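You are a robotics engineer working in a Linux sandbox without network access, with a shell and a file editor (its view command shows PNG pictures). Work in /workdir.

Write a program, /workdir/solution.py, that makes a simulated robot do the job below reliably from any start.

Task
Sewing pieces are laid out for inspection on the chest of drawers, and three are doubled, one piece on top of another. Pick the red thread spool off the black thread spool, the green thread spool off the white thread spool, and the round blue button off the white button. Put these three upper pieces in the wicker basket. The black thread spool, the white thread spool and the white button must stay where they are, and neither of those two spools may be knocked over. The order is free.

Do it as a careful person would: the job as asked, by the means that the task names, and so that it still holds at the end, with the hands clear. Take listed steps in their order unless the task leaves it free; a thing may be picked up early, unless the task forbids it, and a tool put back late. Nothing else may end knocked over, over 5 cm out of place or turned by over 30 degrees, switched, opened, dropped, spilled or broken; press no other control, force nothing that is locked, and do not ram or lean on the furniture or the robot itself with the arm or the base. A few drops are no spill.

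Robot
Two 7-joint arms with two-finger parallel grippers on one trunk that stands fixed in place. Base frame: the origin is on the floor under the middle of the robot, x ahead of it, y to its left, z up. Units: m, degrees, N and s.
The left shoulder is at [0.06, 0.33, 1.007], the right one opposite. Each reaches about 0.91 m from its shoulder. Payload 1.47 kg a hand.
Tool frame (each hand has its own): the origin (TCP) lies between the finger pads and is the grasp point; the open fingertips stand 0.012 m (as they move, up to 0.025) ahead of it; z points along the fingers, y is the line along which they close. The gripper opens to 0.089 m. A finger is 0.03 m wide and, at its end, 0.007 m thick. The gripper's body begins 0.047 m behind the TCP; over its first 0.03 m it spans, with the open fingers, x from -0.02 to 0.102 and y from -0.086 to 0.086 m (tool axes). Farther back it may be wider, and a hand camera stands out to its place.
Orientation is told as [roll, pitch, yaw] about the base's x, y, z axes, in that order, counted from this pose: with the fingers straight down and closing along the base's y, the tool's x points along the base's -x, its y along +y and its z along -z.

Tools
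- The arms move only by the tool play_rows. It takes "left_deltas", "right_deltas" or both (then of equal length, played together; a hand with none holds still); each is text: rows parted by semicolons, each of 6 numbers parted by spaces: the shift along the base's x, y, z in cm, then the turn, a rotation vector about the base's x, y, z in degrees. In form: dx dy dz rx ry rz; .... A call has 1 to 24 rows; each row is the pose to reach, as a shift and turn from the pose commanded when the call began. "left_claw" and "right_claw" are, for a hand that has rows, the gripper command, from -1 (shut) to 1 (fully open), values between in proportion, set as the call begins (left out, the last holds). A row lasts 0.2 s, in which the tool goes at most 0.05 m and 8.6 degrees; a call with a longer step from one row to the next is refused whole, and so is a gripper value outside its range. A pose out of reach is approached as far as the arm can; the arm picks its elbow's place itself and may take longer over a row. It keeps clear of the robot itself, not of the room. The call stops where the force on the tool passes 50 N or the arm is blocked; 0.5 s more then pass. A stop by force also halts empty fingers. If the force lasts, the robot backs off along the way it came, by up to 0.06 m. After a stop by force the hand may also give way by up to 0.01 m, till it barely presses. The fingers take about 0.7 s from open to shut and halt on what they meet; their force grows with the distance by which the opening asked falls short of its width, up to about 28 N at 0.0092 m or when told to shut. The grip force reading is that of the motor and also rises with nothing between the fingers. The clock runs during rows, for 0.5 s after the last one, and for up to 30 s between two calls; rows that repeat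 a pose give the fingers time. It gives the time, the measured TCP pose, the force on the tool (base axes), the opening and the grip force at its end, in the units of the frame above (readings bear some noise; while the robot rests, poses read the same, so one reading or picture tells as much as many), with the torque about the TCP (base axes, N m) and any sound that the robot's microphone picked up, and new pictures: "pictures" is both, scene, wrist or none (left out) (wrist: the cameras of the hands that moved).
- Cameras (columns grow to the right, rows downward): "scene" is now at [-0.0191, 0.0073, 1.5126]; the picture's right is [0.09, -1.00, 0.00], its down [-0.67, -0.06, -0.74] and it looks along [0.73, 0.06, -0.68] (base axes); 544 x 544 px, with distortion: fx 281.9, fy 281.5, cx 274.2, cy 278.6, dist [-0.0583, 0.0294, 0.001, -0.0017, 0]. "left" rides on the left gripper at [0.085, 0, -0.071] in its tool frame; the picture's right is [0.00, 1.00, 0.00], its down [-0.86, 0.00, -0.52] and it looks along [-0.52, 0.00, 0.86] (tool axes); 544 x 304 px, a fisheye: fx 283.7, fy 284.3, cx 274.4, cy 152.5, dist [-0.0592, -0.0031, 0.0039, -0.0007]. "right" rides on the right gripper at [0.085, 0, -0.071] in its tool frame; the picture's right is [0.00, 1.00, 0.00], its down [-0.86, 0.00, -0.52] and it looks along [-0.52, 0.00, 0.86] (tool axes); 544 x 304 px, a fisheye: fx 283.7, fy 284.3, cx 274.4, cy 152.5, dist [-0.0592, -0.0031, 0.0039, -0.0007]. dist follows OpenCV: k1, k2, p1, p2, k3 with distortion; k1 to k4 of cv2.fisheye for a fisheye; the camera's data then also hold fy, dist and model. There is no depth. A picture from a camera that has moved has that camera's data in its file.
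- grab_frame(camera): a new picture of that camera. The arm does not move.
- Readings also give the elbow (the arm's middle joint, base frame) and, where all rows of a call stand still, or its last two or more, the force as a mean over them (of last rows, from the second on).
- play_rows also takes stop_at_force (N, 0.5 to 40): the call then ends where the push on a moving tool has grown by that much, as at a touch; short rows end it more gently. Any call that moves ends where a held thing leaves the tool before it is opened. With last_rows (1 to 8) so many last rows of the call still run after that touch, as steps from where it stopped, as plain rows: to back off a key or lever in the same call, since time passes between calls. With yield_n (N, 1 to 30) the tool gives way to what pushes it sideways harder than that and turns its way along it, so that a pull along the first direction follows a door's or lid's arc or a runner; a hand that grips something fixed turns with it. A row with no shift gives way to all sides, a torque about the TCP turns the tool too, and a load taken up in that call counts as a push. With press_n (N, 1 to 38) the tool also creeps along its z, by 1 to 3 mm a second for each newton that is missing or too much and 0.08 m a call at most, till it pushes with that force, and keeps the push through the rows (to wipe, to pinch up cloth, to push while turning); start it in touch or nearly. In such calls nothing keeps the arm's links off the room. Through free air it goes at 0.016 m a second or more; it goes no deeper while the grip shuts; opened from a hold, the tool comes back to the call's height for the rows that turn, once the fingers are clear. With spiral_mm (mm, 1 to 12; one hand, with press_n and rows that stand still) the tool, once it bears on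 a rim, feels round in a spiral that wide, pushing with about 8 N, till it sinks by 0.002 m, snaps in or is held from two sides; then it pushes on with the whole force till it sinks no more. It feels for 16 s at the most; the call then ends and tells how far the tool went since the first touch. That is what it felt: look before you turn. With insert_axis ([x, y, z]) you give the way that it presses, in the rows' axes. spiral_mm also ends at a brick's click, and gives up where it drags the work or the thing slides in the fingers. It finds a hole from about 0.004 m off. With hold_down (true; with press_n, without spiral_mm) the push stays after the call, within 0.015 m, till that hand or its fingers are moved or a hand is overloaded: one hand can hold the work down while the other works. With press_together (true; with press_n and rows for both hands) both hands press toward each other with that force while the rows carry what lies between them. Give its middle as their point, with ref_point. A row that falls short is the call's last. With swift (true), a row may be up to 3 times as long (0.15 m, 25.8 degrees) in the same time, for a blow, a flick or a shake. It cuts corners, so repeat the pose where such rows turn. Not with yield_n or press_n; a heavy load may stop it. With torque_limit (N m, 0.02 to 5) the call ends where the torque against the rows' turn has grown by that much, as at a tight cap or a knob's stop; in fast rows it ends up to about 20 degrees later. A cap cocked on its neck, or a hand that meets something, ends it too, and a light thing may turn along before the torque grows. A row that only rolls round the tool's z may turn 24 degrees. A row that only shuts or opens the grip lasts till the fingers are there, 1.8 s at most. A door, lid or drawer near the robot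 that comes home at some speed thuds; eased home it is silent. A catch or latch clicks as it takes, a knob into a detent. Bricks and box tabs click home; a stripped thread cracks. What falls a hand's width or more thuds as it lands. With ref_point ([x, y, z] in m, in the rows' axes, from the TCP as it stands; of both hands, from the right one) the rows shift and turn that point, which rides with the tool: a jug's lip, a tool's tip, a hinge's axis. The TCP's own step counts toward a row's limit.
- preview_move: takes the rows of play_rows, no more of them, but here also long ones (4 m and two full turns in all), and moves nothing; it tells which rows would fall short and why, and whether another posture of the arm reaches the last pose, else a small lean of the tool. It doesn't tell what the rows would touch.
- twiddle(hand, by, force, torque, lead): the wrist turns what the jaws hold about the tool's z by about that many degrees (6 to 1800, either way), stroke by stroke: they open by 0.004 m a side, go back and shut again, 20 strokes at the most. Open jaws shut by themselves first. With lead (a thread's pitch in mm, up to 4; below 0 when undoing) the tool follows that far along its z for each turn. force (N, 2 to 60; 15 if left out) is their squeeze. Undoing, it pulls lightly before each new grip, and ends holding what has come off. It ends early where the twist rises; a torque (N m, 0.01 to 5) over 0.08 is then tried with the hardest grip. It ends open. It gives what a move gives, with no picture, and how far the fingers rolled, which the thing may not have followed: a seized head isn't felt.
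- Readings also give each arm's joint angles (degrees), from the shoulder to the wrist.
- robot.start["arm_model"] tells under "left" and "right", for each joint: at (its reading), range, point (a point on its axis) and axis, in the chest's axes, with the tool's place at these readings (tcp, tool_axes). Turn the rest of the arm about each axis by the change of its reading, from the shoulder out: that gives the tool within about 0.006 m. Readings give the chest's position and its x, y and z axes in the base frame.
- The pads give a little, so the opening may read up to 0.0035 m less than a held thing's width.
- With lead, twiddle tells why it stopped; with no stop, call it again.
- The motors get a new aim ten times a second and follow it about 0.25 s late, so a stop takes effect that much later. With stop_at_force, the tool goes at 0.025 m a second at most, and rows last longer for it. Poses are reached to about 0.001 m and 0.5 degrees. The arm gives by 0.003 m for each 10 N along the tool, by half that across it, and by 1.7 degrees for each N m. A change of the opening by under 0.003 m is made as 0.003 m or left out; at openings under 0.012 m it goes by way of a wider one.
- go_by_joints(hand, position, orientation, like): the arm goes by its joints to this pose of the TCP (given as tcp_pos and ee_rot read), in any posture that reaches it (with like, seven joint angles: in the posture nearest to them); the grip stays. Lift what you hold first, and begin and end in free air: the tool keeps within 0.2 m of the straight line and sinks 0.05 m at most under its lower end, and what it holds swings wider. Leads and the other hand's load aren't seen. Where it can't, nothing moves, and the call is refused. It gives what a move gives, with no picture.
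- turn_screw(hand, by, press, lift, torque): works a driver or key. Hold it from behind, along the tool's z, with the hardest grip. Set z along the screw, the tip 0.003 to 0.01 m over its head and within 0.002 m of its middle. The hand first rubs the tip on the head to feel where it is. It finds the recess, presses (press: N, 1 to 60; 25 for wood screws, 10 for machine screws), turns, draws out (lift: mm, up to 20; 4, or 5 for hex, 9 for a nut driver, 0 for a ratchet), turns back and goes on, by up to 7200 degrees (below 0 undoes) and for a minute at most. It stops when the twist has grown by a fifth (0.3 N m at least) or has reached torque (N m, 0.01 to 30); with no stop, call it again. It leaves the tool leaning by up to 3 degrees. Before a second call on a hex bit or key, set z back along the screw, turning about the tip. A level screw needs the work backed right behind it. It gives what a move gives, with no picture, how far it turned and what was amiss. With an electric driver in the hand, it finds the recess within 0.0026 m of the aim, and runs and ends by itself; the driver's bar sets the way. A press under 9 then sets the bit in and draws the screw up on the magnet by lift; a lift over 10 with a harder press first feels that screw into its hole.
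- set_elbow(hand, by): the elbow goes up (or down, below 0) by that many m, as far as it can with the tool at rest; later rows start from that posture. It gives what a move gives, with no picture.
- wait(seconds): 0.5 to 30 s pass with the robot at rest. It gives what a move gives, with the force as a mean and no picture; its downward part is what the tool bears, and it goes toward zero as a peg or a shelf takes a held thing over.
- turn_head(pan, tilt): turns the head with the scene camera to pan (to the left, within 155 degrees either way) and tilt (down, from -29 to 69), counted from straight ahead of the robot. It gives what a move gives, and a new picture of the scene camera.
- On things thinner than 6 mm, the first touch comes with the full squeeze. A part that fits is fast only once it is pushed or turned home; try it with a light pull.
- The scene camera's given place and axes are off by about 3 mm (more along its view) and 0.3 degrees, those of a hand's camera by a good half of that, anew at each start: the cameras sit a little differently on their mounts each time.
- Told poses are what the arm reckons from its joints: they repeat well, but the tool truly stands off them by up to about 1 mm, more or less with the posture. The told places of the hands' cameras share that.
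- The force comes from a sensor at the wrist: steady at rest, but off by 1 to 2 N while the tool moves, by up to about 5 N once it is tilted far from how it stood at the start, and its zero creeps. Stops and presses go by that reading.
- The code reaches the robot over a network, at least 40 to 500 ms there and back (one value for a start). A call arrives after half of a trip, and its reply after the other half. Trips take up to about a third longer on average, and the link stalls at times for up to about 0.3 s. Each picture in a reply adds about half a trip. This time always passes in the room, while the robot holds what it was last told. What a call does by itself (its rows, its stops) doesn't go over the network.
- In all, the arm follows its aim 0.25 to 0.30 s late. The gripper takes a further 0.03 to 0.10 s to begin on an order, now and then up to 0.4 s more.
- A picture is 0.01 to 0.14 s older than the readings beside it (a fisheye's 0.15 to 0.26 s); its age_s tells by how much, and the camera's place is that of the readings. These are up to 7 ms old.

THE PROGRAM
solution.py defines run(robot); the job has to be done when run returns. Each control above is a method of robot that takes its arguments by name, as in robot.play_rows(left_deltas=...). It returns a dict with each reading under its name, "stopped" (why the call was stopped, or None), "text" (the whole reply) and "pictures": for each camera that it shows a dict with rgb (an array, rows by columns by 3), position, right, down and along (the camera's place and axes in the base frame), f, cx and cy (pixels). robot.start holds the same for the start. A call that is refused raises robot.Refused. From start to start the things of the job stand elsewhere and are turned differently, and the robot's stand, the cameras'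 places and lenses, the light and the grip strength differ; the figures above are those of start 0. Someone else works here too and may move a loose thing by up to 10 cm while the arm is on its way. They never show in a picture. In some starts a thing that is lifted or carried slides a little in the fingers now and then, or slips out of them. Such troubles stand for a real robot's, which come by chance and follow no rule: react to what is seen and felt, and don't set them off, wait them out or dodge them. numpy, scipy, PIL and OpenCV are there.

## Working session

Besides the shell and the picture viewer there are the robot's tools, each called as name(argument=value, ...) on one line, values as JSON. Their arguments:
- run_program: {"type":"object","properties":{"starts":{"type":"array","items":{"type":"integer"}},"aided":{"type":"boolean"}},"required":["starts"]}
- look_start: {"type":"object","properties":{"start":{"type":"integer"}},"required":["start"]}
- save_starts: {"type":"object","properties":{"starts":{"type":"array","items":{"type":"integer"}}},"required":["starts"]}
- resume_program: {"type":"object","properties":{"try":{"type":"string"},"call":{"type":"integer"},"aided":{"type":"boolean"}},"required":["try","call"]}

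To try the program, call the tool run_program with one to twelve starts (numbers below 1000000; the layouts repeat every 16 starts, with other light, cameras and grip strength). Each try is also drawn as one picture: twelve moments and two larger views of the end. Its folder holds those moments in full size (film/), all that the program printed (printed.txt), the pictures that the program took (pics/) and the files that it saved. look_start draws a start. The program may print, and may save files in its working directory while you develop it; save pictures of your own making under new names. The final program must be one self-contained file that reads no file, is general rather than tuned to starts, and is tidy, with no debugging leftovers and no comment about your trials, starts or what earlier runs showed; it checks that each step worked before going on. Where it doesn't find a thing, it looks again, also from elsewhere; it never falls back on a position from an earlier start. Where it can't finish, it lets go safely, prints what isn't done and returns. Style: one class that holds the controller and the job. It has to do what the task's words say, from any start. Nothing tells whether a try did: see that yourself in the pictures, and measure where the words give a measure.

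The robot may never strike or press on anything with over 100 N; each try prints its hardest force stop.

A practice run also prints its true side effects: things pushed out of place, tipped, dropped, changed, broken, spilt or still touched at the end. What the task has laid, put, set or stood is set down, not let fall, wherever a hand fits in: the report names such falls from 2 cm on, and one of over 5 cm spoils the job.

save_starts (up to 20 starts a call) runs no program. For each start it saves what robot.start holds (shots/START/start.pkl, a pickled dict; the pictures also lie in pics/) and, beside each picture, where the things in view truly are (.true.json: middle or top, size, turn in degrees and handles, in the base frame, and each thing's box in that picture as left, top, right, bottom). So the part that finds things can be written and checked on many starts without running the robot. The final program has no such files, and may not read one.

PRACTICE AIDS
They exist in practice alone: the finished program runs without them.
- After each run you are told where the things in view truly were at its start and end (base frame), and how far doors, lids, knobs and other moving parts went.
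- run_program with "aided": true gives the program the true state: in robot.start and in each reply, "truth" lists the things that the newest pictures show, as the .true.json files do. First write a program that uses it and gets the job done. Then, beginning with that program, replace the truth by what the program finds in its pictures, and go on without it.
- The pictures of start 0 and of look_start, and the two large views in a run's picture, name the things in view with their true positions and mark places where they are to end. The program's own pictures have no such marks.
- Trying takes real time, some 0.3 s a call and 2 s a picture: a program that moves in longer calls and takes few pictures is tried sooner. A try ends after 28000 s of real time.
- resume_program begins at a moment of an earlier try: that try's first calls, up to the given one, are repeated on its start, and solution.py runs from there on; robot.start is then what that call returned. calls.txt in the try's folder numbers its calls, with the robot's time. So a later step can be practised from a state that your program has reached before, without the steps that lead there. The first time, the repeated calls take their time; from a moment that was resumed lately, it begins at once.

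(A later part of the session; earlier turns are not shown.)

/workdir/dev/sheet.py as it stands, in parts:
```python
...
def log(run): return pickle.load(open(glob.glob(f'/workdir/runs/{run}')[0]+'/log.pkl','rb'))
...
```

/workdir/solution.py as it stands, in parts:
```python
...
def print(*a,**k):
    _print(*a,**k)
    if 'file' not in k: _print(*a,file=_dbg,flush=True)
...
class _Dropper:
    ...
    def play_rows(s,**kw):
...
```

```bash
cd /workdir/dev && cat harness.py force_drop.py calls.py sheet.py creep.py; ls ../runs | tail -20
```

```text
import pickle as _pickle
_dbg=open('debug.txt','w')
def dbg(*a): print(*a,file=_dbg,flush=True)
_print=print
def print(*a,**k):
    _print(*a,**k)
    if 'file' not in k: _print(*a,file=_dbg,flush=True)
np.set_printoptions(suppress=True,linewidth=200)
class _Logged:
    def __init__(s, robot): s._r=robot; s.log=[('start',{},dict(robot.start))]; s.start=robot.start; s.Refused=robot.Refused
    def __getattr__(s,name):
        f=getattr(s._r,name)
        def g(**kw):
            rep=f(**kw); s.log.append((name,kw,{k:v for k,v in rep.items()}))
            if rep.get('stopped') and 'changed by as much' not in rep['stopped']: dbg('  STOP call',len(s.log)-1,rep['stopped'],rep.get('heard'))
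            if rep.get('pictures'): dbg('        call',len(s.log)-1,list(rep['pictures']))
            return rep
        return g
def run(robot):
    r=_Logged(robot)
    try: SewingJob(r).run()
    finally: _pickle.dump(r.log,open('log.pkl','wb'))


class _Dropper:
    """Test only: lets one chosen piece fall during its carry."""
    def __init__(s, robot, targets):
        s._r=robot; s.start=robot.start; s.Refused=robot.Refused; s.last=robot.start; s.claw={}; s.carry=0; s.was=False; s.done=False
        s.rng=np.random.default_rng(int(robot.start['pictures']['scene']['rgb'].sum())+SEED); s.target=s.rng.choice(targets); s.share=s.rng.uniform(0.0,SHARE)
    def __getattr__(s,name): return getattr(s._r,name)
    def play_rows(s,**kw):
        held=[h for h in PARK if s.last[h+'_grasp_force']>10]
        for h in PARK:
            if h+'_claw' in kw: s.claw[h]=kw[h+'_claw']
        if held and not s.done and held[0]+'_deltas' in kw:
            h=held[0]; rows=np.array([r.split() for r in kw[h+'_deltas'].split(';')],float)
            if np.hypot(*rows[-1,:2])>6:
                if s.carry==s.target:
                    s.done=True; n=max(1,int(round(s.share*(len(rows)-2))))
                    text=lambda R:';'.join(' '.join(f'{v:.3f}' for v in r) for r in R)
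                    r=s._r.play_rows(**{h+'_deltas':text(rows[:n])}); dbg('FORCED DROP of carry',s.target,'at',r[h+'_tcp_pos'])
                    s._r.play_rows(**{h+'_deltas':text(rows[:1]),h+'_claw':s.claw[h]+0.5})
                    s.last=dict(s._r.play_rows(**{h+'_deltas':'0 0 0 0 0 0;0 0 0 0 0 0',h+'_claw':s.claw[h]}),stopped='forced drop')
                    return s.last
                s.counted=True
        s.last=s._r.play_rows(**kw)
        now=any(s.last[h+'_grasp_force']>10 for h in PARK)
        if held and not now and s.last[held[0]+'_tcp_pos'][2]>0.985: s.carry+=1
        return s.last
def run(robot):
    r=_Logged(_Dropper(robot,TARGETS))
    try: SewingJob(r).run()
    finally: _pickle.dump(r.log,open('log.pkl','wb'))
import sys,numpy as np
from sheet import log
L=log(sys.argv[1]); a,b=int(sys.argv[2]),int(sys.argv[3]); hand=sys.argv[4] if len(sys.argv)>4 else 'left'; name=sys.argv[5] if len(sys.argv)>5 else 'button'
for i in range(a,min(b+1,len(L))):
    n,k,r=L[i]
    if hand+'_tcp_pos' not in r: print(i,n); continue
    T=r.get('truth',[]); T=T['things'] if isinstance(T,dict) else T
    tcp=np.array(r[hand+'_tcp_pos'])
    near=[t['centre'] for t in T if t['name']==name and np.hypot(*(np.array(t['centre'])-tcp)[:2])<0.09]
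    print(i,r['time'],r[hand+'_tcp_pos'],r[hand+'_ee_rot'],'w',r[hand+'_gripper_width'],r[hand+'_grasp_force'],'F',r[hand+'_contact_force'],'STOP' if r['stopped'] else '',r.get('heard',''),near)
import sys,pickle,numpy as np,cv2,glob
def log(run): return pickle.load(open(glob.glob(f'/workdir/runs/{run}')[0]+'/log.pkl','rb'))
def sheet(items,name,cols=3,k=1.0):
    ims=[]
    for label,rgb in items:
        im=np.zeros((304,544,3),np.uint8)
        if rgb.shape[0]>304: rgb=rgb[120:424]
        im[:rgb.shape[0],:rgb.shape[1]]=rgb[...,::-1]
        cv2.putText(im,label,(4,16),0,0.55,(0,255,255),1,cv2.LINE_AA); ims.append(im)
    while len(ims)%cols: ims.append(np.zeros_like(ims[0]))
    S=np.vstack([np.hstack(ims[i:i+cols]) for i in range(0,len(ims),cols)])
    cv2.imwrite('/workdir/dev/'+name,cv2.resize(S,None,fx=k,fy=k,interpolation=cv2.INTER_AREA))
if __name__=='__main__':
    L=log(sys.argv[1]); sel=[int(a) for a in sys.argv[2:]]
    items=[(f'{i} {c}',p['rgb']) for i,(n,k,r) in enumerate(L) if not sel or i in sel for c,p in r.get('pictures',{}).items()]
    sheet(items[:15],'sheet.png')
import sys,glob,os,numpy as np
from scipy.spatial.transform import Rotation as R
from sheet import log
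np.set_printoptions(suppress=True,linewidth=220,precision=1)
FD=np.diag([-1.,1,-1])
for run in sorted(sum([glob.glob(f'/workdir/runs/{p}_*') for p in sys.argv[1:]],[]),key=lambda s:(s.split('_')[0],int(s.split('start')[1]))):
    run=os.path.basename(run); L=log(run); out=[]
    for hand in('left','right'):
        cur=[]
        for i,(n,k,r) in enumerate(L):
            if hand+'_tcp_pos' not in r: continue
            held=r[hand+'_grasp_force']>10
            if held:
                T=r.get('truth',[]); T=T['things'] if isinstance(T,dict) else T
                tcp=np.array(r[hand+'_tcp_pos']); A=R.from_euler('xyz',r[hand+'_ee_rot'],degrees=True).as_matrix()@FD
                nm='button' if r[hand+'_gripper_width']<0.0245 else 'thread spool'
                c=[(np.array(t['centre'])-tcp)@A for t in T if t['name']==nm]
                c=[v for v in c if np.linalg.norm(v)<0.04]
                if c: cur.append((i,nm,min(c,key=np.linalg.norm)*1000,r[hand+'_gripper_width']*1000,r[hand+'_grasp_force']))
            elif cur:
                lost='LOST' if r[hand+'_gripper_width']<0.018 else ''
                P=np.array([c[2] for c in cur])
                if cur[0][1]=='button': out.append(f"B z={P[:,2]} w={np.array([c[3] for c in cur])} F{cur[0][4]:.0f} {lost}")
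                else: out.append(f"S d={(P[-1]-P[0])}{lost}")
                cur=[]
    print(run,' | '.join(out))
015_start3
016_start15
016_start18
016_start24
016_start25
016_start6
016_start9
017_start15
017_start18
017_start24
017_start25
017_start6
018_start32
018_start33
018_start34
018_start36
018_start39
018_start40
018_start42
018_start45
```

```bash
cd /workdir/dev && for s in 32 39 40; do echo "=== $s"; cat ../runs/018_start$s/debug.txt | grep -v "    basket" | cut -c1-220; done
```

```text
=== 32
        call 2 ['scene']
        call 3 ['scene', 'right', 'left']
survey 8.2 [ 0.639  0.133 86.461] {'blue': array([ 0.5353, -0.1505,  0.9561]), 'red': array([ 0.6549, -0.1309,  1.0089]), 'green': array([ 0.6537, -0.2316,  1.0087])} set()
    left 0.65 [  0.534  -0.149   0.979 -45.304   4.   ]
    right 10.35 [ 0.535 -0.151  0.979 35.694  2.   ]
pick blue left [  0.534  -0.149   0.979 -45.304   4.   ] True None
        call 4 ['right', 'left']
    aim 13.2 [ 0.5383 -0.149   0.9552] 0.72
touch -0.0005
gripped 0.0217 [-0.3, 0.2, 0.2] [ 0.0002  0.0002 -0.0001 -0.103   0.2   ]
        call 10 ['left']
FORCED DROP of carry 0 at [0.586, -0.0063, 1.0878]
  STOP call 11 forced drop None
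Setback: forced drop
        call 12 ['scene', 'right', 'left']
survey 32.0 [ 0.64   0.134 86.975] {'blue': array([ 0.5873, -0.0129,  0.9557]), 'red': array([ 0.655 , -0.1307,  1.0085]), 'green': array([ 0.6539, -0.2316,  1.0083])} set()
    left inf [  0.587  -0.016   0.975 -93.027   2.   ]
    right 41.84 [ 0.587 -0.013  0.979 76.025 20.   ]
pick blue right [ 0.587 -0.013  0.979 76.025 20.   ] False None
        call 13 ['right', 'left']
    aim 36.5 [ 0.5888 -0.0104  0.9518] 0.57
  STOP call 14 stopped in row 6 (right hand): the force on the tool passed its limit at 66 N (the readings are from after the stop); the commanded pose is now the measured one None
Setback: stopped in row 6 (right hand): the force on the tool passed its limit at 66 N (the readings are from after the stop); the commanded pose is now the measured one
        call 16 ['scene', 'right', 'left']
survey 43.1 [ 0.65   0.138 84.989] {'blue': array([ 0.587 , -0.0131,  0.9557]), 'red': array([ 0.6553, -0.1311,  1.0089]), 'green': array([ 0.6538, -0.2314,  1.0091])} set()
    left 22.44 [  0.587  -0.016   0.975 -93.05    2.   ]
    right 46.02 [ 0.587 -0.013  0.979 76.027 20.   ]
pick blue left [  0.587  -0.016   0.975 -93.05    2.   ] False None
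        call 17 ['right', 'left']
    aim 47.9 [ 0.5925 -0.0111  0.9518] 0.89
touch -0.0006
gripped 0.0217 [0.3, -0.3, 1.7] [-0.0006 -0.0004  0.0007 -0.3499  0.4   ]
gripped 0.0217 [0.4, -0.2, 2.8] [ 0.0004 -0.0002  0.0005  0.1501 -0.3   ]
gripped 0.0217 [-0.5, -0.3, 3.7] [-0.0004  0.0001  0.0005  0.1501  0.1   ]
gripped 0.0217 [0.5, -0.2, 4.2] [ 0.0007  0.0004  0.0005 -0.3499  0.    ]
gripped 0.0217 [-1.2, 0.0, 5.4] [-0.001   0.0002  0.0006  0.1501  0.2   ]
gripped 0.0217 [-1.0, 0.5, 6.1] [ 0.     -0.0001  0.0004  0.2501 -0.4   ]
        call 33 ['left']
        call 34 ['right', 'left']
drop [  0.65    0.138   0.995 -18.008  10.   ] [ 0.65   0.138 84.989]
set down -0.0
        call 38 ['left']
        call 39 ['scene', 'right', 'left']
survey 90.8 [ 0.648  0.137 84.61 ] {'blue': array([0.6489, 0.1388, 0.968 ]), 'red': array([ 0.6575, -0.1306,  1.0049]), 'green': array([ 0.6542, -0.2315,  1.0075])} {'blue'}
    left 3.09 [  0.658  -0.131   1.031 -37.619  35.   ]
    right 11.45 [ 0.658 -0.131  1.031  3.456 35.   ]
pick red left [  0.658  -0.131   1.031 -37.619  35.   ] True None
        call 40 ['right', 'left']
    aim 96.0 [ 0.6585 -0.1281  1.0145] 0.83
        call 41 ['left']
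    aim 98.1 [ 0.6585 -0.1291  1.0145] 0.65
gripped 0.0272 [-0.3, -0.1, -0.1] [-0.0002  0.0006  0.0004 -0.0513  0.0011]
        call 45 ['left']
        call 46 ['right', 'left']
drop [  0.648   0.09    1.008 -37.103  20.   ] [ 0.648  0.137 84.61 ]
set down 0.0003
        call 50 ['left']
        call 51 ['scene', 'right', 'left']
survey 120.0 [ 0.65   0.138 84.755] {'blue': array([0.6506, 0.1374, 0.968 ]), 'red': array([0.6331, 0.102 , 0.986 ]), 'green': array([ 0.6542, -0.2315,  1.0083])} {'blue', 'red'}
    left 5.0 [  0.654  -0.231   1.031 -43.367  40.   ]
    right 12.8 [ 0.654 -0.231  1.031  9.422 35.   ]
pick green left [  0.654  -0.231   1.031 -43.367  40.   ] True None
        call 52 ['right', 'left']
    aim 125.2 [ 0.6582 -0.2285  1.0145] 0.92
        call 53 ['left']
    aim 127.3 [ 0.6577 -0.229   1.0145] 0.56
gripped 0.0272 [-0.2, -0.2, 0.7] [0.0001 0.0005 0.0001 0.1386 0.0003]
        call 57 ['left']
    via [  0.611  -0.11    1.088 -28.765  36.25 ]
  STOP call 59 stopped in row 4 (left hand): the held thing left the tool; the commanded pose is now the measured one None
        call 59 ['right', 'left']
Setback: stopped in row 4 (left hand): the held thing left the tool; the commanded pose is now the measured one
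        call 60 ['scene', 'right', 'left']
        call 61 ['right', 'left']
        call 62 ['right', 'left']
        call 63 ['right', 'left']
        call 64 ['right', 'left']
        call 65 ['right', 'left']
        call 66 ['right', 'left']
        call 67 ['right', 'left']
survey 159.7 [ 0.649  0.138 84.672] {'blue': array([0.6497, 0.1389, 0.968 ]), 'red': array([0.6319, 0.1035, 0.986 ])} {'blue', 'red'}
Not done: the green thread spool is not seen in the basket.
=== 39
        call 2 ['scene']
        call 3 ['scene', 'right', 'left']
survey 9.5 [ 0.651  0.222 -0.369] {'blue': array([0.5717, 0.031 , 0.9573]), 'red': array([0.6918, 0.0516, 1.0094]), 'green': array([ 0.6913, -0.0487,  1.0088])} set()
    left 9.16 [  0.571   0.031   0.979 -30.293   2.   ]
    right 20.25 [ 0.571  0.031  0.979 35.199  2.   ]
pick blue left [  0.571   0.031   0.979 -30.293   2.   ] True None
        call 4 ['right', 'left']
    aim 15.3 [0.5712 0.0325 0.9552] 0.74
touch 0.0002
gripped 0.0216 [0.3, 0.1, -0.2] [-0.0008  0.0005  0.0003 -0.0184  0.1001]
        call 10 ['left']
FORCED DROP of carry 0 at [0.5975, 0.0807, 1.0883]
  STOP call 11 forced drop None
Setback: forced drop
        call 12 ['scene', 'right', 'left']
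survey 38.3 [ 0.653  0.223 -0.187] {'blue': array([0.6064, 0.0773, 0.955 ]), 'red': array([0.6921, 0.0521, 1.0093]), 'green': array([ 0.692 , -0.0483,  1.0086])} set()
    left 21.76 [  0.607   0.075   0.975 -69.812   2.   ]
    right 38.66 [ 0.609  0.08   0.977 51.7   12.   ]
pick blue left [  0.607   0.075   0.975 -69.812   2.   ] False None
        call 13 ['right', 'left']
    aim 44.4 [0.6084 0.0798 0.9518] 0.87
touch 0.0003
gripped 0.0092 [0.4, 0.1, 0.8] [ 0.0002  0.0001  0.0005 -0.088   0.1   ]
Setback: the fingers did not close on the blue button
        call 20 ['scene', 'right', 'left']
survey 62.5 [0.652 0.221 0.893] {'blue': array([0.5157, 0.0856, 0.9532]), 'red': array([0.6919, 0.0521, 1.009 ]), 'green': array([ 0.692 , -0.0482,  1.0081])} set()
    left 23.02 [ 0.519  0.087  0.977 16.801 12.   ]
    right 36.77 [ 0.517  0.086  0.978 12.355 16.   ]
pick blue left [ 0.519  0.087  0.977 16.801 12.   ] False None
        call 21 ['right', 'left']
    aim 68.6 [0.5152 0.0866 0.9518] 0.55
touch 0.0001
gripped 0.0221 [0.2, -0.2, 0.8] [-0.0002  0.0007  0.0002 -0.322   0.2   ]
        call 27 ['left']
        call 28 ['right', 'left']
drop [  0.655   0.218   0.996 -40.458  10.   ] [0.652 0.221 0.893]
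  STOP call 29 stopped in row 18 (left hand): the held thing left the tool; the commanded pose is now the measured one None
set down 0.0123
Setback: the blue button slipped out of the fingers
        call 31 ['scene', 'right', 'left']
survey 97.6 [0.652 0.221 0.821] {'blue': array([0.6462, 0.2241, 0.968 ]), 'red': array([0.6913, 0.0516, 1.0095]), 'green': array([ 0.6908, -0.0485,  1.0089])} {'blue'}
    left 5.93 [ 0.691  0.052  1.031 -8.791 35.   ]
    right 16.52 [ 0.691  0.052  1.031 46.151 35.   ]
pick red left [ 0.691  0.052  1.031 -8.791 35.   ] True None
        call 32 ['right', 'left']
    aim 103.0 [0.6903 0.0521 1.0145] 0.85
        call 33 ['left']
    aim 105.9 [0.6903 0.0526 1.0145] 0.71
gripped 0.0273 [0.0, 0.2, -0.6] [-0.0005 -0.0001  0.     -0.4241  0.0003]
        call 37 ['left']
        call 38 ['right', 'left']
drop [ 0.703  0.22   1.008 -9.679 15.   ] [0.652 0.221 0.821]
set down -0.0004
        call 42 ['left']
        call 43 ['scene', 'right', 'left']
survey 133.2 [0.653 0.22  0.076] {'blue': array([0.6461, 0.2238, 0.968 ]), 'red': array([0.6768, 0.2262, 0.986 ]), 'green': array([ 0.691 , -0.0479,  1.0078])} {'blue', 'red'}
    left 6.46 [  0.691  -0.048   1.031 -30.913  35.   ]
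    right inf [ 0.691 -0.048  1.031 24.08  35.   ]
pick green left [  0.691  -0.048   1.031 -30.913  35.   ] True None
        call 44 ['right', 'left']
    aim 138.6 [ 0.691  -0.0474  1.0145] 0.84
        call 45 ['left']
    aim 141.5 [ 0.6905 -0.0474  1.0145] 0.61
gripped 0.0273 [-0.2, 0.2, -0.7] [-0.0002  0.0005  0.0007  0.0983  0.1003]
        call 49 ['left']
  STOP call 50 stopped in row 6 (left hand): the held thing left the tool; the commanded pose is now the measured one thud
        call 50 ['right', 'left']
Setback: stopped in row 6 (left hand): the held thing left the tool; the commanded pose is now the measured one
        call 51 ['scene', 'right', 'left']
survey 155.9 [ 0.65   0.22  -1.002] {'red': array([0.6764, 0.2259, 0.986 ]), 'green': array([0.5216, 0.1211, 0.9692])} {'blue', 'red'}
    left inf [  0.522   0.121   0.988 -84.341  15.   ]
    right inf [  0.522   0.121   0.988 -15.66   15.   ]
Setback: no hand can bring the green thread spool to the basket
        call 52 ['scene', 'right', 'left']
survey 159.3 [ 0.649  0.222 -0.626] {'red': array([0.6768, 0.2257, 0.986 ]), 'green': array([0.5216, 0.121 , 0.9691])} {'blue', 'red'}
    left inf [  0.522   0.121   0.988 -84.361  15.   ]
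    right inf [  0.522   0.121   0.988 -15.673  15.   ]
Setback: no hand can bring the green thread spool to the basket
        call 53 ['scene', 'right', 'left']
survey 162.8 [ 0.649  0.222 -0.575] {'blue': array([0.6465, 0.2238, 0.968 ]), 'red': array([0.6771, 0.2259, 0.986 ]), 'green': array([0.5219, 0.1212, 0.969 ])} {'blue', 'red'}
    left inf [  0.522   0.121   0.988 -84.318  15.   ]
    right 35.69 [ 0.522  0.121  0.988 29.324 20.   ]
pick green right [ 0.522  0.121  0.988 29.324 20.   ] False None
        call 54 ['right', 'left']
    lying area 800
    lying [0.5167 0.121  0.964 ] 170.7
    left 15.38 [ 0.501  0.124  0.98  -9.261 45.   ]
    right inf [ 0.514  0.101  0.978 80.739 55.   ]
pick green left [ 0.501  0.124  0.98  -9.261 45.   ] False 170.73900836364328
        call 56 ['right', 'left']
    lying area 722
    lying [0.5195 0.1231 0.964 ] 173.7
        call 57 ['left']
    lying area 727
    lying [0.5185 0.1229 0.964 ] 174.2
gripped 0.0275 [-0.2, 0.2, -1.0] [ 0.0004  0.0001 -0.      0.0069 -0.1994]
        call 61 ['left']
        call 62 ['right', 'left']
drop [ 0.598  0.222  1.013  3.77  15.   ] [ 0.649  0.222 -0.575]
set down 0.0001
        call 66 ['left']
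        call 67 ['scene', 'right', 'left']
survey 208.4 [0.654 0.221 0.723] {'blue': array([0.6497, 0.2236, 0.968 ]), 'red': array([0.6792, 0.226 , 0.986 ]), 'green': array([0.5975, 0.2223, 0.986 ])} {'blue', 'red', 'green'}
Done: all three upper pieces are in the basket.
=== 40
        call 2 ['scene']
        call 3 ['scene', 'right', 'left']
survey 8.8 [ 0.587  0.174 -0.84 ] {'blue': array([ 0.571 , -0.0176,  0.9543]), 'red': array([0.6906, 0.0033, 1.008 ]), 'green': array([ 0.6913, -0.0975,  1.0063])} set()
    left 7.95 [  0.57   -0.017   0.979 -34.219   2.   ]
    right 10.27 [ 0.569 -0.02   0.979 46.425  8.   ]
pick blue left [  0.57   -0.017   0.979 -34.219   2.   ] True None
        call 4 ['right', 'left']
    aim 14.5 [ 0.5735 -0.0221  0.9552] 0.69
touch 0.0001
gripped 0.022 [0.0, 0.2, 0.6] [ 0.0007 -0.0002  0.0002  0.0096 -0.3   ]
        call 10 ['left']
FORCED DROP of carry 0 at [0.5753, 0.0335, 1.0881]
  STOP call 11 forced drop None
Setback: forced drop
        call 12 ['scene', 'right', 'left']
survey 36.0 [ 0.586  0.173 -1.013] {'blue': array([0.5759, 0.0586, 0.9509]), 'red': array([0.6909, 0.0032, 1.0079]), 'green': array([ 0.6914, -0.0976,  1.0061])} set()
    left 21.73 [  0.576   0.051   0.976 -87.752   4.   ]
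    right 37.22 [ 0.576  0.058  0.979 81.968 20.   ]
pick blue left [  0.576   0.051   0.976 -87.752   4.   ] False None
        call 13 ['right', 'left']
    aim 41.7 [0.5794 0.0521 0.9518] 0.88
touch 0.0001
gripped 0.022 [0.4, 0.3, 1.0] [ 0.0002  0.0001  0.0002 -0.3549  0.    ]
        call 19 ['left']
        call 20 ['right', 'left']
drop [  0.59    0.17    0.996 -46.581  10.   ] [ 0.586  0.173 -1.013]
set down -0.0001
        call 24 ['left']
        call 25 ['scene', 'right', 'left']
survey 71.6 [ 0.587  0.173 -0.908] {'blue': array([0.5883, 0.1751, 0.968 ]), 'red': array([0.6904, 0.0035, 1.0084]), 'green': array([ 0.6908, -0.0976,  1.0066])} {'blue'}
    left 5.49 [  0.69    0.003   1.031 -42.382  35.   ]
    right 9.86 [ 0.69   0.003  1.031 12.865 35.   ]
pick red left [  0.69    0.003   1.031 -42.382  35.   ] True None
        call 26 ['right', 'left']
    aim 76.7 [ 0.6929 -0.0025  1.0145] 0.97
        call 27 ['left']
    aim 79.1 [ 0.6929 -0.0035  1.0145] 0.61
gripped 0.0273 [0.5, 0.1, -0.2] [-0.0004 -0.0007  0.0004  0.2244  0.1001]
        call 31 ['left']
        call 32 ['right', 'left']
drop [ 0.652  0.172  1.008 -0.038 15.   ] [ 0.587  0.173 -0.908]
set down 0.0038
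        call 36 ['left']
        call 37 ['scene', 'right', 'left']
survey 102.5 [ 0.587  0.173 -1.009] {'blue': array([0.5913, 0.1753, 0.968 ]), 'red': array([0.6242, 0.1763, 0.986 ]), 'green': array([ 0.6918, -0.0968,  1.0045])} {'blue', 'red'}
    left 6.65 [  0.692  -0.097   1.031 -34.038  35.   ]
    right 9.63 [ 0.692 -0.097  1.031 20.247 35.   ]
pick green left [  0.692  -0.097   1.031 -34.038  35.   ] True None
        call 38 ['right', 'left']
    aim 107.6 [ 0.6928 -0.1023  1.0145] 0.87
        call 39 ['left']
    aim 110.0 [ 0.6933 -0.1033  1.0145] 0.52
gripped 0.0273 [0.4, -0.1, 0.0] [ 0.0002  0.0001 -0.0002  0.1951  0.1001]
        call 43 ['left']
  STOP call 44 stopped in row 6 (left hand): the held thing left the tool; the commanded pose is now the measured one thud
        call 44 ['right', 'left']
Setback: stopped in row 6 (left hand): the held thing left the tool; the commanded pose is now the measured one
        call 45 ['scene', 'right', 'left']
survey 122.3 [ 0.587  0.173 -1.033] {'blue': array([0.5906, 0.1745, 0.968 ]), 'red': array([0.6245, 0.1762, 0.986 ]), 'green': array([0.5466, 0.0036, 0.9659])} {'blue', 'red'}
    left 17.7 [  0.547   0.004   0.988 -48.844  15.   ]
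    right 21.96 [ 0.547  0.004  0.988  4.417 35.   ]
pick green left [  0.547   0.004   0.988 -48.844  15.   ] False None
        call 46 ['right', 'left']
    lying area 779
    lying [ 0.5449 -0.      0.964 ] 175.8
    left 21.61 [  0.545   0.004   0.979 -94.199  15.   ]
    right 24.73 [ 0.541  0.     0.98  -4.199 15.   ]
pick green left [  0.545   0.004   0.979 -94.199  15.   ] False 175.80109853260143
        call 47 ['right', 'left']
    lying area 796
    lying [ 0.5453 -0.0017  0.964 ] 180.0
        call 48 ['left']
    lying area 783
    lying [ 0.5455 -0.0024  0.964 ] -169.9
gripped 0.0455 [0.2, 0.0, 0.9] [0.0001 0.0006 0.0005 0.056  0.1   ]
        call 52 ['left']
        call 53 ['right', 'left']
drop [ 0.524  0.174  0.997 -3.494 10.   ] [ 0.587  0.173 -1.033]
set down 0.0004
        call 57 ['left']
        call 58 ['scene', 'right', 'left']
survey 160.2 [ 0.586  0.173 -0.993] {'blue': array([0.5911, 0.1748, 0.968 ]), 'red': array([0.6245, 0.1762, 0.986 ]), 'green': array([0.528 , 0.1754, 0.986 ])} {'blue', 'red', 'green'}
Done: all three upper pieces are in the basket.
```

```bash
cd /workdir/dev && python3 calls.py 018_start32 53 60 left "thread spool"; echo; python3 calls.py 018_start39 45 51 left "thread spool"; echo; python3 calls.py 018_start40 39 45 left "thread spool"; python3 creep.py 018; cat ../runs/018_start32/printed.txt; grep -n "" ../runs/018_start32/calls.txt | sed -n 56,61p | cut -c1-600
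```

```text
53 127.3 [0.6579, -0.2287, 1.0309] [-0.3, 39.7, 136.6] w 0.0503 0.0 F [0.1, 0.2, 1.0]   [[0.657, -0.23, 1.014], [0.657, -0.23, 0.971]]
54 128.4 [0.6578, -0.2285, 1.031] [0.2, 40.0, 136.9] w 0.0503 0.2 F [-0.2, 0.1, 0.4]   [[0.657, -0.23, 1.014], [0.657, -0.23, 0.971]]
55 130.2 [0.6578, -0.2285, 1.0311] [0.2, 40.0, 136.9] w 0.0272 22.7 F [-0.2, -0.2, 0.7]   [[0.657, -0.23, 1.015], [0.657, -0.23, 0.971]]
56 131.6 [0.6582, -0.2296, 1.0462] [0.2, 40.0, 136.9] w 0.0272 22.9 F [-0.1, -0.4, -0.2]   [[0.657, -0.231, 1.03], [0.657, -0.23, 0.971]]
57 133.2 [0.6355, -0.2084, 1.0881] [-0.3, 40.0, 136.1] w 0.0272 22.5 F [-0.2, -0.3, 0.2]   [[0.635, -0.21, 1.072], [0.657, -0.13, 0.971], [0.657, -0.23, 0.971]]
58 135.3 [0.611, -0.1098, 1.0883] [0.2, 36.3, 151.5] w 0.0272 23.1 F [-0.4, -0.4, 0.2]   [[0.609, -0.111, 1.072], [0.657, -0.13, 0.971]]
59 136.6 [0.6275, -0.0059, 1.0878] [0.2, 32.2, 167.2] w 0.0156 0.0 F [-0.2, 0.3, 0.6] STOP  []
60 139.8 [0.4596, 0.3303, 1.2198] [-0.6, 68.0, 144.4] w 0.0887 0.1 F [-0.5, -0.6, 0.6]  thud []

45 141.5 [0.6914, -0.0471, 1.0303] [-0.3, 34.8, 148.8] w 0.05 0.0 F [-0.8, 0.1, -0.5]   [[0.69, -0.05, 1.014], [0.69, -0.05, 0.971]]
46 143.2 [0.6902, -0.047, 1.0316] [0.2, 35.1, 149.1] w 0.05 0.0 F [-0.3, 0.0, -0.7]   [[0.69, -0.05, 1.014], [0.69, -0.05, 0.971]]
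47 145.5 [0.6903, -0.0469, 1.0317] [0.2, 35.1, 149.3] w 0.0273 27.7 F [-0.2, 0.2, -0.7]   [[0.691, -0.049, 1.015], [0.69, -0.05, 0.971]]
48 147.4 [0.6905, -0.0476, 1.0458] [0.2, 35.1, 149.3] w 0.0273 27.8 F [0.0, 0.0, -0.7]   [[0.691, -0.05, 1.029], [0.69, -0.05, 0.971]]
49 149.5 [0.6649, -0.032, 1.0879] [-0.3, 34.8, 149.0] w 0.0273 27.6 F [-0.1, 0.1, -1.0]   [[0.665, -0.034, 1.071], [0.69, 0.05, 0.971], [0.69, -0.05, 0.971]]
50 152.3 [0.6324, 0.1291, 1.0885] [0.4, 22.2, 161.5] w 0.016 0.0 F [-0.1, 0.0, -0.6] STOP thud []
51 155.9 [0.4599, 0.33, 1.22] [-0.4, 68.0, 144.6] w 0.0884 0.0 F [-0.3, 0.4, -0.9]   []

39 110.0 [0.6927, -0.1023, 1.031] [0.2, 34.7, 145.8] w 0.0499 0.2 F [0.3, 0.2, 0.3]   [[0.69, -0.103, 1.014], [0.69, -0.103, 0.971]]
40 111.2 [0.6935, -0.1031, 1.0307] [-0.1, 35.1, 146.1] w 0.0499 0.2 F [0.2, -0.1, -0.2]   [[0.69, -0.103, 1.014], [0.69, -0.103, 0.971]]
41 113.2 [0.6935, -0.1032, 1.0308] [-0.1, 35.1, 146.1] w 0.0273 23.2 F [0.4, -0.1, 0.0]   [[0.691, -0.102, 1.015], [0.69, -0.103, 0.971]]
42 115.0 [0.6932, -0.1034, 1.0466] [-0.1, 35.1, 146.1] w 0.0273 24.1 F [0.5, 0.2, -0.5]   [[0.69, -0.102, 1.03], [0.69, -0.103, 0.971]]
43 116.8 [0.6688, -0.086, 1.0877] [0.2, 34.8, 145.9] w 0.0273 24.5 F [0.1, 0.0, -0.4]   [[0.665, -0.085, 1.072], [0.69, -0.003, 0.971], [0.69, -0.103, 0.971]]
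44 119.1 [0.6034, 0.0505, 1.0873] [0.0, 24.4, 162.2] w 0.0161 0.0 F [0.0, -0.1, -0.3] STOP thud [[0.541, -0.002, 0.968]]
45 122.3 [0.4595, 0.3301, 1.2199] [-0.1, 68.1, 145.0] w 0.0889 0.1 F [0.7, 0.1, -0.1]   []
018_start32 B z=[23.2 22.6 22.9] w=[21.7 21.7 21.7] F23 LOST | B z=[23.4] w=[21.7] F23  | B z=[23.2] w=[21.7] F23  | B z=[23.2] w=[21.7] F23  | B z=[23.2] w=[21.7] F23  | B z=[23.3] w=[21.7] F23  | B z=[23.1 23.5 23.8 23.1 23.5 23.8] w=[21.7 21.7 21.7 21.7 21.7 21.7] F24  | S d=[ 0.4 -0.6  1. ] | S d=[-0.6  0.4 -0.2]LOST
018_start33 B z=[24.3 24.6 24. ] w=[21.8 21.8 21.5] F21 LOST | S d=[-0.5  0.1  1. ] | S d=[ 0.1 -0.1  0.1]
018_start34 B z=[23.8 23.3 24.1] w=[22. 22. 22.] F28 LOST | S d=[-0.5  0.2  0.4] | S d=[-1.   0.2  0.7]
018_start36 B z=[23.9 23.4 23.8] w=[22. 22. 22.] F28 LOST | B z=[23.9] w=[22.] F28  | B z=[23.9 24.1 24.3 23.7 23.8 24.1] w=[22.  22.  22.  21.7 21.7 21.7] F28  | S d=[-0.4 -0.2  0.3] | S d=[-2.8  0.1  5.1]
018_start39 B z=[24.4 23.9 24.3] w=[21.6 21.6 21.6] F27 LOST | B z=[24.2 24.9 24.2 23.8] w=[22.1 22.1 22.1 22.1] F28 LOST | S d=[0.2 0.4 0.9] | S d=[-0.5  0.3 -0.1]LOST | S d=[-1.3  0.8  0.2]
018_start40 B z=[24.  23.6 23.9] w=[22. 22. 22.] F24 LOST | B z=[23.6 24.5 24.1 23.9 24.4 24.3] w=[22. 22. 22. 22. 22. 22.] F24  | S d=[-1.8  0.2  5.5] | S d=[-0.7  0.8 -0.6]LOST | S d=[-0.8  0.4 -0.1]
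018_start42 B z=[23.1 22.4 22.9] w=[21.7 21.7 21.7] F28 LOST | S d=[-0.7 -0.3  0.2] | S d=[1.  0.2 0.5]
018_start45 B z=[22.5] w=[21.5] F27  | B z=[23.1 23.4 22.8] w=[21.5 21.5 21.5] F26 LOST | S d=[-0.2  0.6 -0.1] | S d=[-0.5  0.1 -0.4]
Setback: forced drop
Setback: stopped in row 6 (right hand): the force on the tool passed its limit at 66 N (the readings are from after the stop); the commanded pose is now the measured one
Setback: stopped in row 4 (left hand): the held thing left the tool; the commanded pose is now the measured one
Not done: the green thread spool is not seen in the basket.
56:56 128.4 s play_rows
57:57 130.2 s play_rows
58:58 131.6 s play_rows
59:59 133.2 s play_rows
60:60 135.3 s play_rows
61:61 136.6 s play_rows
```

```bash
cd /workdir/dev && python3 sheet.py 018_start32 53 57 59 60
```

```text
(no output)
```

View /workdir/dev/sheet.png

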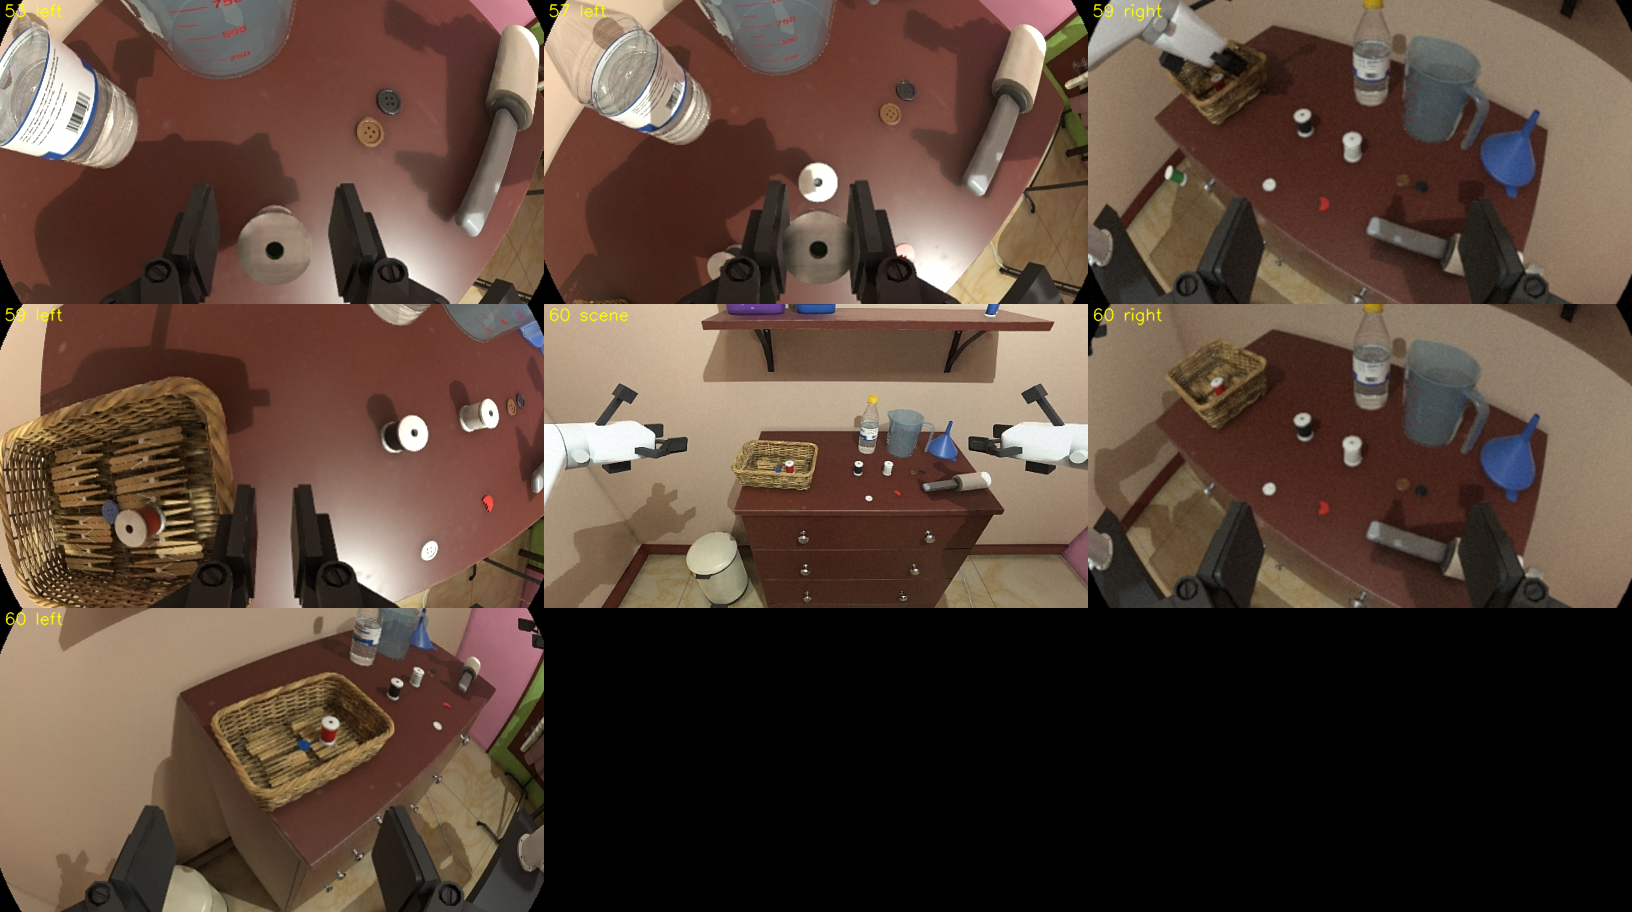

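```bash
cd /workdir/dev && python3 - <<'E'
from sheet import log
for run,i in (('018_start32',59),('018_start39',50),('018_start40',44)):
    L=log(run); n,k,r=L[i]; print(run,k); print(r['text'][:300]); print()
E
cat ../runs/018_start39/calls.txt | sed -n 48,53p
cat > probe_carry.py <<'E'
import numpy as np
from scipy.spatial.transform import Rotation
def show(r):
    T=r.get('truth',[]); T=T['things'] if isinstance(T,dict) else T
    print(r['time'],r['left_tcp_pos'],r['left_ee_rot'],r['left_gripper_width'],r['stopped'],[t['centre'] for t in T if t['name']=='thread spool'])
def run(robot):
    show(robot.start)
    n=10; goal=np.array(SHIFT)
    r=robot.play_rows(left_deltas=';'.join(' '.join(f'{v:.3f}' for v in goal*i/n) for i in range(1,n+1)),pictures='both'); show(r)
    r=robot.play_rows(left_deltas=';'.join(['0 0 0 0 0 0']*8),pictures='both'); show(r)
E
(cat probe_carry.py; echo "SHIFT=[-5.5,27,0,0,0,0]") > ../solution.py
```

```text
018_start32 {'left_deltas': '0.468 2.935 -0.003 0.647 0.941 4.466;0.937 5.870 -0.006 1.073 1.998 8.931;1.405 8.804 -0.009 1.418 3.092 13.395;1.874 11.739 -0.012 1.681 4.219 17.856;2.342 14.674 -0.015 1.860 5.376 22.313;2.811 17.609 -0.018 1.952 6.560 26.766;3.279 20.543 -0.021 1.958 7.768 31.213;3.748 23.478 -0.024 1.874 8.996 35.655;4.216 26.413 -0.027 1.699 10.243 40.089;4.685 29.348 -0.030 1.432 11.503 44.514;4.685 29.348 -0.030 1.432 11.503 44.514;4.685 29.348 -0.030 1.432 11.503 44.514', 'right_deltas': '0.001 -0.002 0.000 0.095 0.059 0.008;0.002 -0.004 0.000 0.095 0.059 0.016;0.003 -0.006 0.000 0.095 0.059 0.023;0.004 -0.008 0.000 0.095 0.060 0.031;0.005 -0.010 0.000 0.095 0.060 0.039;0.006 -0.012 0.000 0.095 0.060 0.047;0.007 -0.014 0.000 0.095 0.060 0.055;0.008 -0.016 0.000 0.095 0.060 0.063;0.009 -0.018 0.000 0.095 0.060 0.070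;0.010 -0.020 0.000 0.095 0.060 0.078;0.010 -0.020 0.000 0.095 0.060 0.078;0.010 -0.020 0.000 0.095 0.060 0.078', 'pictures': 'wrist'}
time: 136.6
left_tcp_pos: [0.6275, -0.0059, 1.0878]
left_ee_rot: [0.2, 32.2, 167.2]
left_contact_force: [-0.2, 0.3, 0.6]
left_torque: [-0.02, 0.04, -0.06]
left_gripper_width: 0.0156
left_grasp_force: 0.0
left_joint angles: [29.2, 13.5, 4.6, 92.3, -16.6, 44.9, 29.3]
left_elbow: [0.1622, 0.2679, 1.280

018_start39 {'left_deltas': '-0.566 2.784 0.001 0.878 2.032 2.166;-1.133 5.568 0.002 1.895 3.980 4.331;-1.699 8.352 0.003 2.840 5.967 6.493;-2.266 11.136 0.004 3.711 7.992 8.649;-2.832 13.921 0.006 4.507 10.055 10.800;-3.398 16.705 0.007 5.229 12.154 12.942;-3.965 19.489 0.008 5.874 14.286 15.075;-4.531 22.273 0.009 6.443 16.452 17.196;-5.098 25.057 0.010 6.934 18.650 19.304;-5.098 25.057 0.010 6.934 18.650 19.304;-5.098 25.057 0.010 6.934 18.650 19.304', 'right_deltas': '-0.001 0.000 -0.002 -0.259 -0.149 -0.005;-0.002 0.000 -0.004 -0.265 -0.139 -0.009;-0.003 0.000 -0.007 -0.271 -0.130 -0.014;-0.004 0.000 -0.009 -0.277 -0.120 -0.019;-0.006 0.000 -0.011 -0.283 -0.110 -0.023;-0.007 0.000 -0.013 -0.289 -0.101 -0.028;-0.008 0.000 -0.016 -0.295 -0.091 -0.033;-0.009 0.000 -0.018 -0.301 -0.081 -0.037;-0.010 0.000 -0.020 -0.307 -0.072 -0.042;-0.010 0.000 -0.020 -0.307 -0.072 -0.042;-0.010 0.000 -0.020 -0.307 -0.072 -0.042', 'pictures': 'wrist'}
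time: 152.3
left_tcp_pos: [0.6324, 0.1291, 1.0885]
left_ee_rot: [0.4, 22.2, 161.5]
left_contact_force: [-0.1, 0.0, -0.6]
left_torque: [-0.01, -0.02, -0.02]
left_gripper_width: 0.016
left_grasp_force: 0.0
left_joint angles: [-121.4, -10.3, 136.8, 95.2, 9.7, 55.2, -5.4]
left_elbow: [0.138, 0.272, 1.28

018_start40 {'left_deltas': '-1.216 2.594 0.003 1.207 1.579 3.119;-2.433 5.187 0.006 2.187 3.308 6.236;-3.649 7.781 0.009 3.074 5.093 9.350;-4.866 10.375 0.012 3.867 6.932 12.458;-6.082 12.968 0.015 4.564 8.821 15.558;-7.299 15.562 0.018 5.163 10.759 18.649;-8.515 18.156 0.021 5.663 12.743 21.729;-9.732 20.749 0.024 6.062 14.770 24.795;-10.948 23.343 0.027 6.359 16.839 27.846;-12.165 25.937 0.030 6.550 18.945 30.880;-12.165 25.937 0.030 6.550 18.945 30.880;-12.165 25.937 0.030 6.550 18.945 30.880', 'right_deltas': '0.003 0.001 -0.008 -0.185 -0.129 -0.036;0.006 0.002 -0.016 -0.180 -0.138 -0.071;0.009 0.003 -0.024 -0.175 -0.146 -0.107;0.012 0.004 -0.032 -0.170 -0.154 -0.142;0.015 0.005 -0.040 -0.164 -0.162 -0.178;0.018 0.006 -0.048 -0.159 -0.171 -0.214;0.021 0.007 -0.056 -0.154 -0.179 -0.249;0.024 0.008 -0.064 -0.149 -0.187 -0.285;0.027 0.009 -0.072 -0.144 -0.196 -0.321;0.030 0.010 -0.080 -0.138 -0.204 -0.356;0.030 0.010 -0.080 -0.138 -0.204 -0.356;0.030 0.010 -0.080 -0.138 -0.204 -0.356', 'pictures': 'wrist'}
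time: 119.1
left_tcp_pos: [0.6034, 0.0505, 1.0873]
left_ee_rot: [0.0, 24.4, 162.2]
left_contact_force: [0.0, -0.1, -0.3]
left_torque: [0.01, 0.02, 0.0]
left_gripper_width: 0.0161
left_grasp_force: 0.0
left_joint angles: [50.9, 8.1, -24.0, 96.9, -1.1, 51.6, 10.5]
left_elbow: [0.1331, 0.2751, 1.29]
ri

48 143.2 s play_rows
49 145.5 s play_rows
50 147.4 s play_rows
51 149.5 s play_rows
52 152.3 s play_rows
53 155.9 s play_rows
```

resume_program(try="018_start39", call=49, aided=true)

```text
start 39: the program ran to its end; ended at 153 s after 2 calls; force stops 0; side effects: peg basket was pushed out of place; peg basket is still touched; picture: runs/019_start39/film.png
truly, at the start (base frame, m): button middle [0.57, 0.03, 0.955], turned 180.0 degrees; peg basket middle [0.65, 0.22, 0.99], turned 180.0 degrees; thread spool middle [0.69, 0.05, 1.014], turned 180.0 degrees; thread spool middle [0.69, -0.05, 1.014], turned 180.0 degrees; thread spool middle [0.69, 0.05, 0.971], turned 180.0 degrees; thread spool middle [0.69, -0.05, 0.971], turned 180.0 degrees; broken half button middle [0.592, -0.063, 0.952], turned -150.0 degrees; lint roller middle [0.577, -0.379, 0.976], turned -80.0 degrees; button middle [0.69, -0.142, 0.952], turned -80.0 degrees; button middle [0.695, -0.172, 0.952], turned -130.0 degrees; sprung jaw of the clothes peg middle [0.616, 0.173, 0.963], turned to -0.0 degrees (shut 0.0, open 16.0); clothes peg middle [0.61, 0.18, 0.963], turned 0.0 degrees
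truly, at the end (base frame, m): button middle [0.625, 0.329, 0.963], turned -66.0 degrees; peg basket middle [0.629, 0.332, 0.986], turned 178.0 degrees; thread spool middle [0.662, 0.328, 0.986], turned -175.0 degrees; thread spool middle [0.676, 0.165, 0.964], turned -154.0 degrees; thread spool middle [0.69, 0.05, 0.971], turned 180.0 degrees; thread spool middle [0.69, -0.05, 0.971], turned 180.0 degrees; button middle [0.57, 0.03, 0.952], turned 180.0 degrees; sprung jaw of the clothes peg middle [0.679, 0.296, 0.964], turned to -0.0 degrees (shut 0.0, open 16.0); clothes peg middle [0.673, 0.303, 0.963], turned -4.0 degrees; sprung jaw of the clothes peg middle [0.675, 0.312, 0.961], turned to -0.0 degrees (shut 0.0, open 16.0); clothes peg middle [0.669, 0.319, 0.96], turned -2.0 degrees; clothes peg middle [0.67, 0.331, 0.958], turned 178.0 degrees; sprung jaw of the clothes peg middle [0.664, 0.338, 0.957], turned to -0.0 degrees (shut 0.0, open 16.0); clothes peg middle [0.671, 0.348, 0.956], turned -180.0 degrees; sprung jaw of the clothes peg middle [0.665, 0.355, 0.955], turned to -0.0 degrees (shut 0.0, open 16.0); sprung jaw of the clothes peg middle [0.682, 0.364, 0.953], turned to -0.0 degrees (shut 0.0, open 16.0)
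truly, parts that move: sprung jaw of the clothes peg turns from 0 (shut) to 16 (open) degrees: -0 at the start, -0 to -0 on the way, -0 at the end; roll of the lint roller turns from 0 (shut) to 360 (open) degrees: -0 at the start, -0 to -0 on the way, -0 at the end; sprung jaw of the clothes peg turns from 0 (shut) to 16 (open) degrees: -0 at the start, -0 to -0 on the way, -0 at the end; sprung jaw of the clothes peg turns from 0 (shut) to 16 (open) degrees: -0 at the start, -0 to -0 on the way, -0 at the end; sprung jaw of the clothes peg turns from 0 (shut) to 16 (open) degrees: -0 at the start, -0 to -0 on the way, -0 at the end; sprung jaw of the clothes peg turns from 0 (shut) to 16 (open) degrees: -0 at the start, -0 to -0 on the way, -0 at the end; sprung jaw of the clothes peg turns from 0 (shut) to 16 (open) degrees: -0 at the start, -0 to -0 on the way, -0 at the end; sprung jaw of the clothes peg turns from 0 (shut) to 16 (open) degrees: -0 at the start, -0 to -0 on the way, -0 at the end
145.5 [0.6903, -0.0469, 1.0316] [0.2, 35.1, 149.3] 0.0273 None [[0.683, 0.22, 0.989], [0.691, -0.049, 1.015], [0.69, 0.05, 0.971], [0.69, -0.05, 0.971]]
149.1 [0.6351, 0.2257, 1.0346] [0.1, 35.0, 149.4] 0.016 stopped in row 10 (left hand): the held thing left the tool; the commanded pose is now the measured one [[0.662, 0.329, 0.985], [0.676, 0.165, 0.964], [0.69, 0.05, 0.971], [0.69, -0.05, 0.971]]
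152.2 [0.6351, 0.2242, 1.0338] [0.2, 35.1, 149.3] 0.016 None [[0.662, 0.328, 0.986], [0.676, 0.165, 0.964], [0.69, 0.05, 0.971], [0.69, -0.05, 0.971]]
```

resume_program(try="018_start39", call=51, aided=true)

```text
start 39: the program ran to its end; ended at 156 s after 2 calls; force stops 0; side effects: none; picture: runs/020_start39/film.png
truly, at the start (base frame, m): button middle [0.57, 0.03, 0.955], turned 180.0 degrees; peg basket middle [0.65, 0.22, 0.99], turned 180.0 degrees; thread spool middle [0.69, 0.05, 1.014], turned 180.0 degrees; thread spool middle [0.69, -0.05, 1.014], turned 180.0 degrees; thread spool middle [0.69, 0.05, 0.971], turned 180.0 degrees; thread spool middle [0.69, -0.05, 0.971], turned 180.0 degrees; broken half button middle [0.592, -0.063, 0.952], turned -150.0 degrees; lint roller middle [0.577, -0.379, 0.976], turned -80.0 degrees; button middle [0.69, -0.142, 0.952], turned -80.0 degrees; button middle [0.695, -0.172, 0.952], turned -130.0 degrees; sprung jaw of the clothes peg middle [0.616, 0.173, 0.963], turned to -0.0 degrees (shut 0.0, open 16.0); clothes peg middle [0.61, 0.18, 0.963], turned 0.0 degrees
truly, at the end (base frame, m): button middle [0.646, 0.221, 0.967], turned -64.0 degrees; peg basket middle [0.65, 0.22, 0.99], turned 180.0 degrees; thread spool middle [0.683, 0.22, 0.989], turned -173.0 degrees; thread spool middle [0.524, -0.041, 0.964], turned -114.0 degrees; thread spool middle [0.69, 0.05, 0.971], turned 180.0 degrees; thread spool middle [0.69, -0.05, 0.971], turned 180.0 degrees; button middle [0.556, 0.021, 0.952], turned -179.0 degrees; clothes peg middle [0.604, 0.157, 0.963], turned -179.0 degrees; sprung jaw of the clothes peg middle [0.598, 0.164, 0.963], turned to -0.0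 degrees (shut 0.0, open 16.0); sprung jaw of the clothes peg middle [0.616, 0.174, 0.963], turned to -0.0 degrees (shut 0.0, open 16.0); clothes peg middle [0.61, 0.18, 0.963], turned 0.0 degrees; sprung jaw of the clothes peg middle [0.612, 0.191, 0.963], turned to -0.0 degrees (shut 0.0, open 16.0); sprung jaw of the clothes peg middle [0.696, 0.156, 0.963], turned to -0.0 degrees (shut 0.0, open 16.0); clothes peg middle [0.689, 0.163, 0.963], turned 2.0 degrees; clothes peg middle [0.606, 0.197, 0.963], turned 2.0 degrees; sprung jaw of the clothes peg middle [0.613, 0.208, 0.963], turned to -0.0 degrees (shut 0.0, open 16.0)
truly, parts that move: sprung jaw of the clothes peg turns from 0 (shut) to 16 (open) degrees: -0 at the start, -0 to -0 on the way, -0 at the end; sprung jaw of the clothes peg turns from 0 (shut) to 16 (open) degrees: -0 at the start, -0 to -0 on the way, -0 at the end; top chest drawer slides from 0 (shut) to 343 (open) mm: 0 at the start, 0 to 0 on the way, 0 at the end; sprung jaw of the clothes peg turns from 0 (shut) to 16 (open) degrees: -0 at the start, -0 to -0 on the way, -0 at the end; sprung jaw of the clothes peg turns from 0 (shut) to 16 (open) degrees: -0 at the start, -0 to -0 on the way, -0 at the end; sprung jaw of the clothes peg turns from 0 (shut) to 16 (open) degrees: -0 at the start, -0 to -0 on the way, -0 at the end; sprung jaw of the clothes peg turns from 0 (shut) to 16 (open) degrees: -0 at the start, -0 to -0 on the way, -0 at the end; sprung jaw of the clothes peg turns from 0 (shut) to 16 (open) degrees: -0 at the start, -0 to -0 on the way, -0 at the end
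149.5 [0.665, -0.032, 1.0879] [-0.3, 34.8, 149.0] 0.0273 None [[0.683, 0.22, 0.989], [0.665, -0.034, 1.071], [0.69, 0.05, 0.971], [0.69, -0.05, 0.971]]
151.9 [0.6323, 0.1236, 1.0873] [-0.3, 34.8, 148.9] 0.016 stopped in row 6 (left hand): the held thing left the tool; the commanded pose is now the measured one [[0.683, 0.22, 0.989], [0.563, 0.049, 0.964], [0.69, 0.05, 0.971], [0.69, -0.05, 0.971]]
155.0 [0.6323, 0.1236, 1.0873] [-0.3, 34.8, 149.0] 0.016 None [[0.683, 0.22, 0.989], [0.524, -0.041, 0.964], [0.69, 0.05, 0.971], [0.69, -0.05, 0.971]]
```

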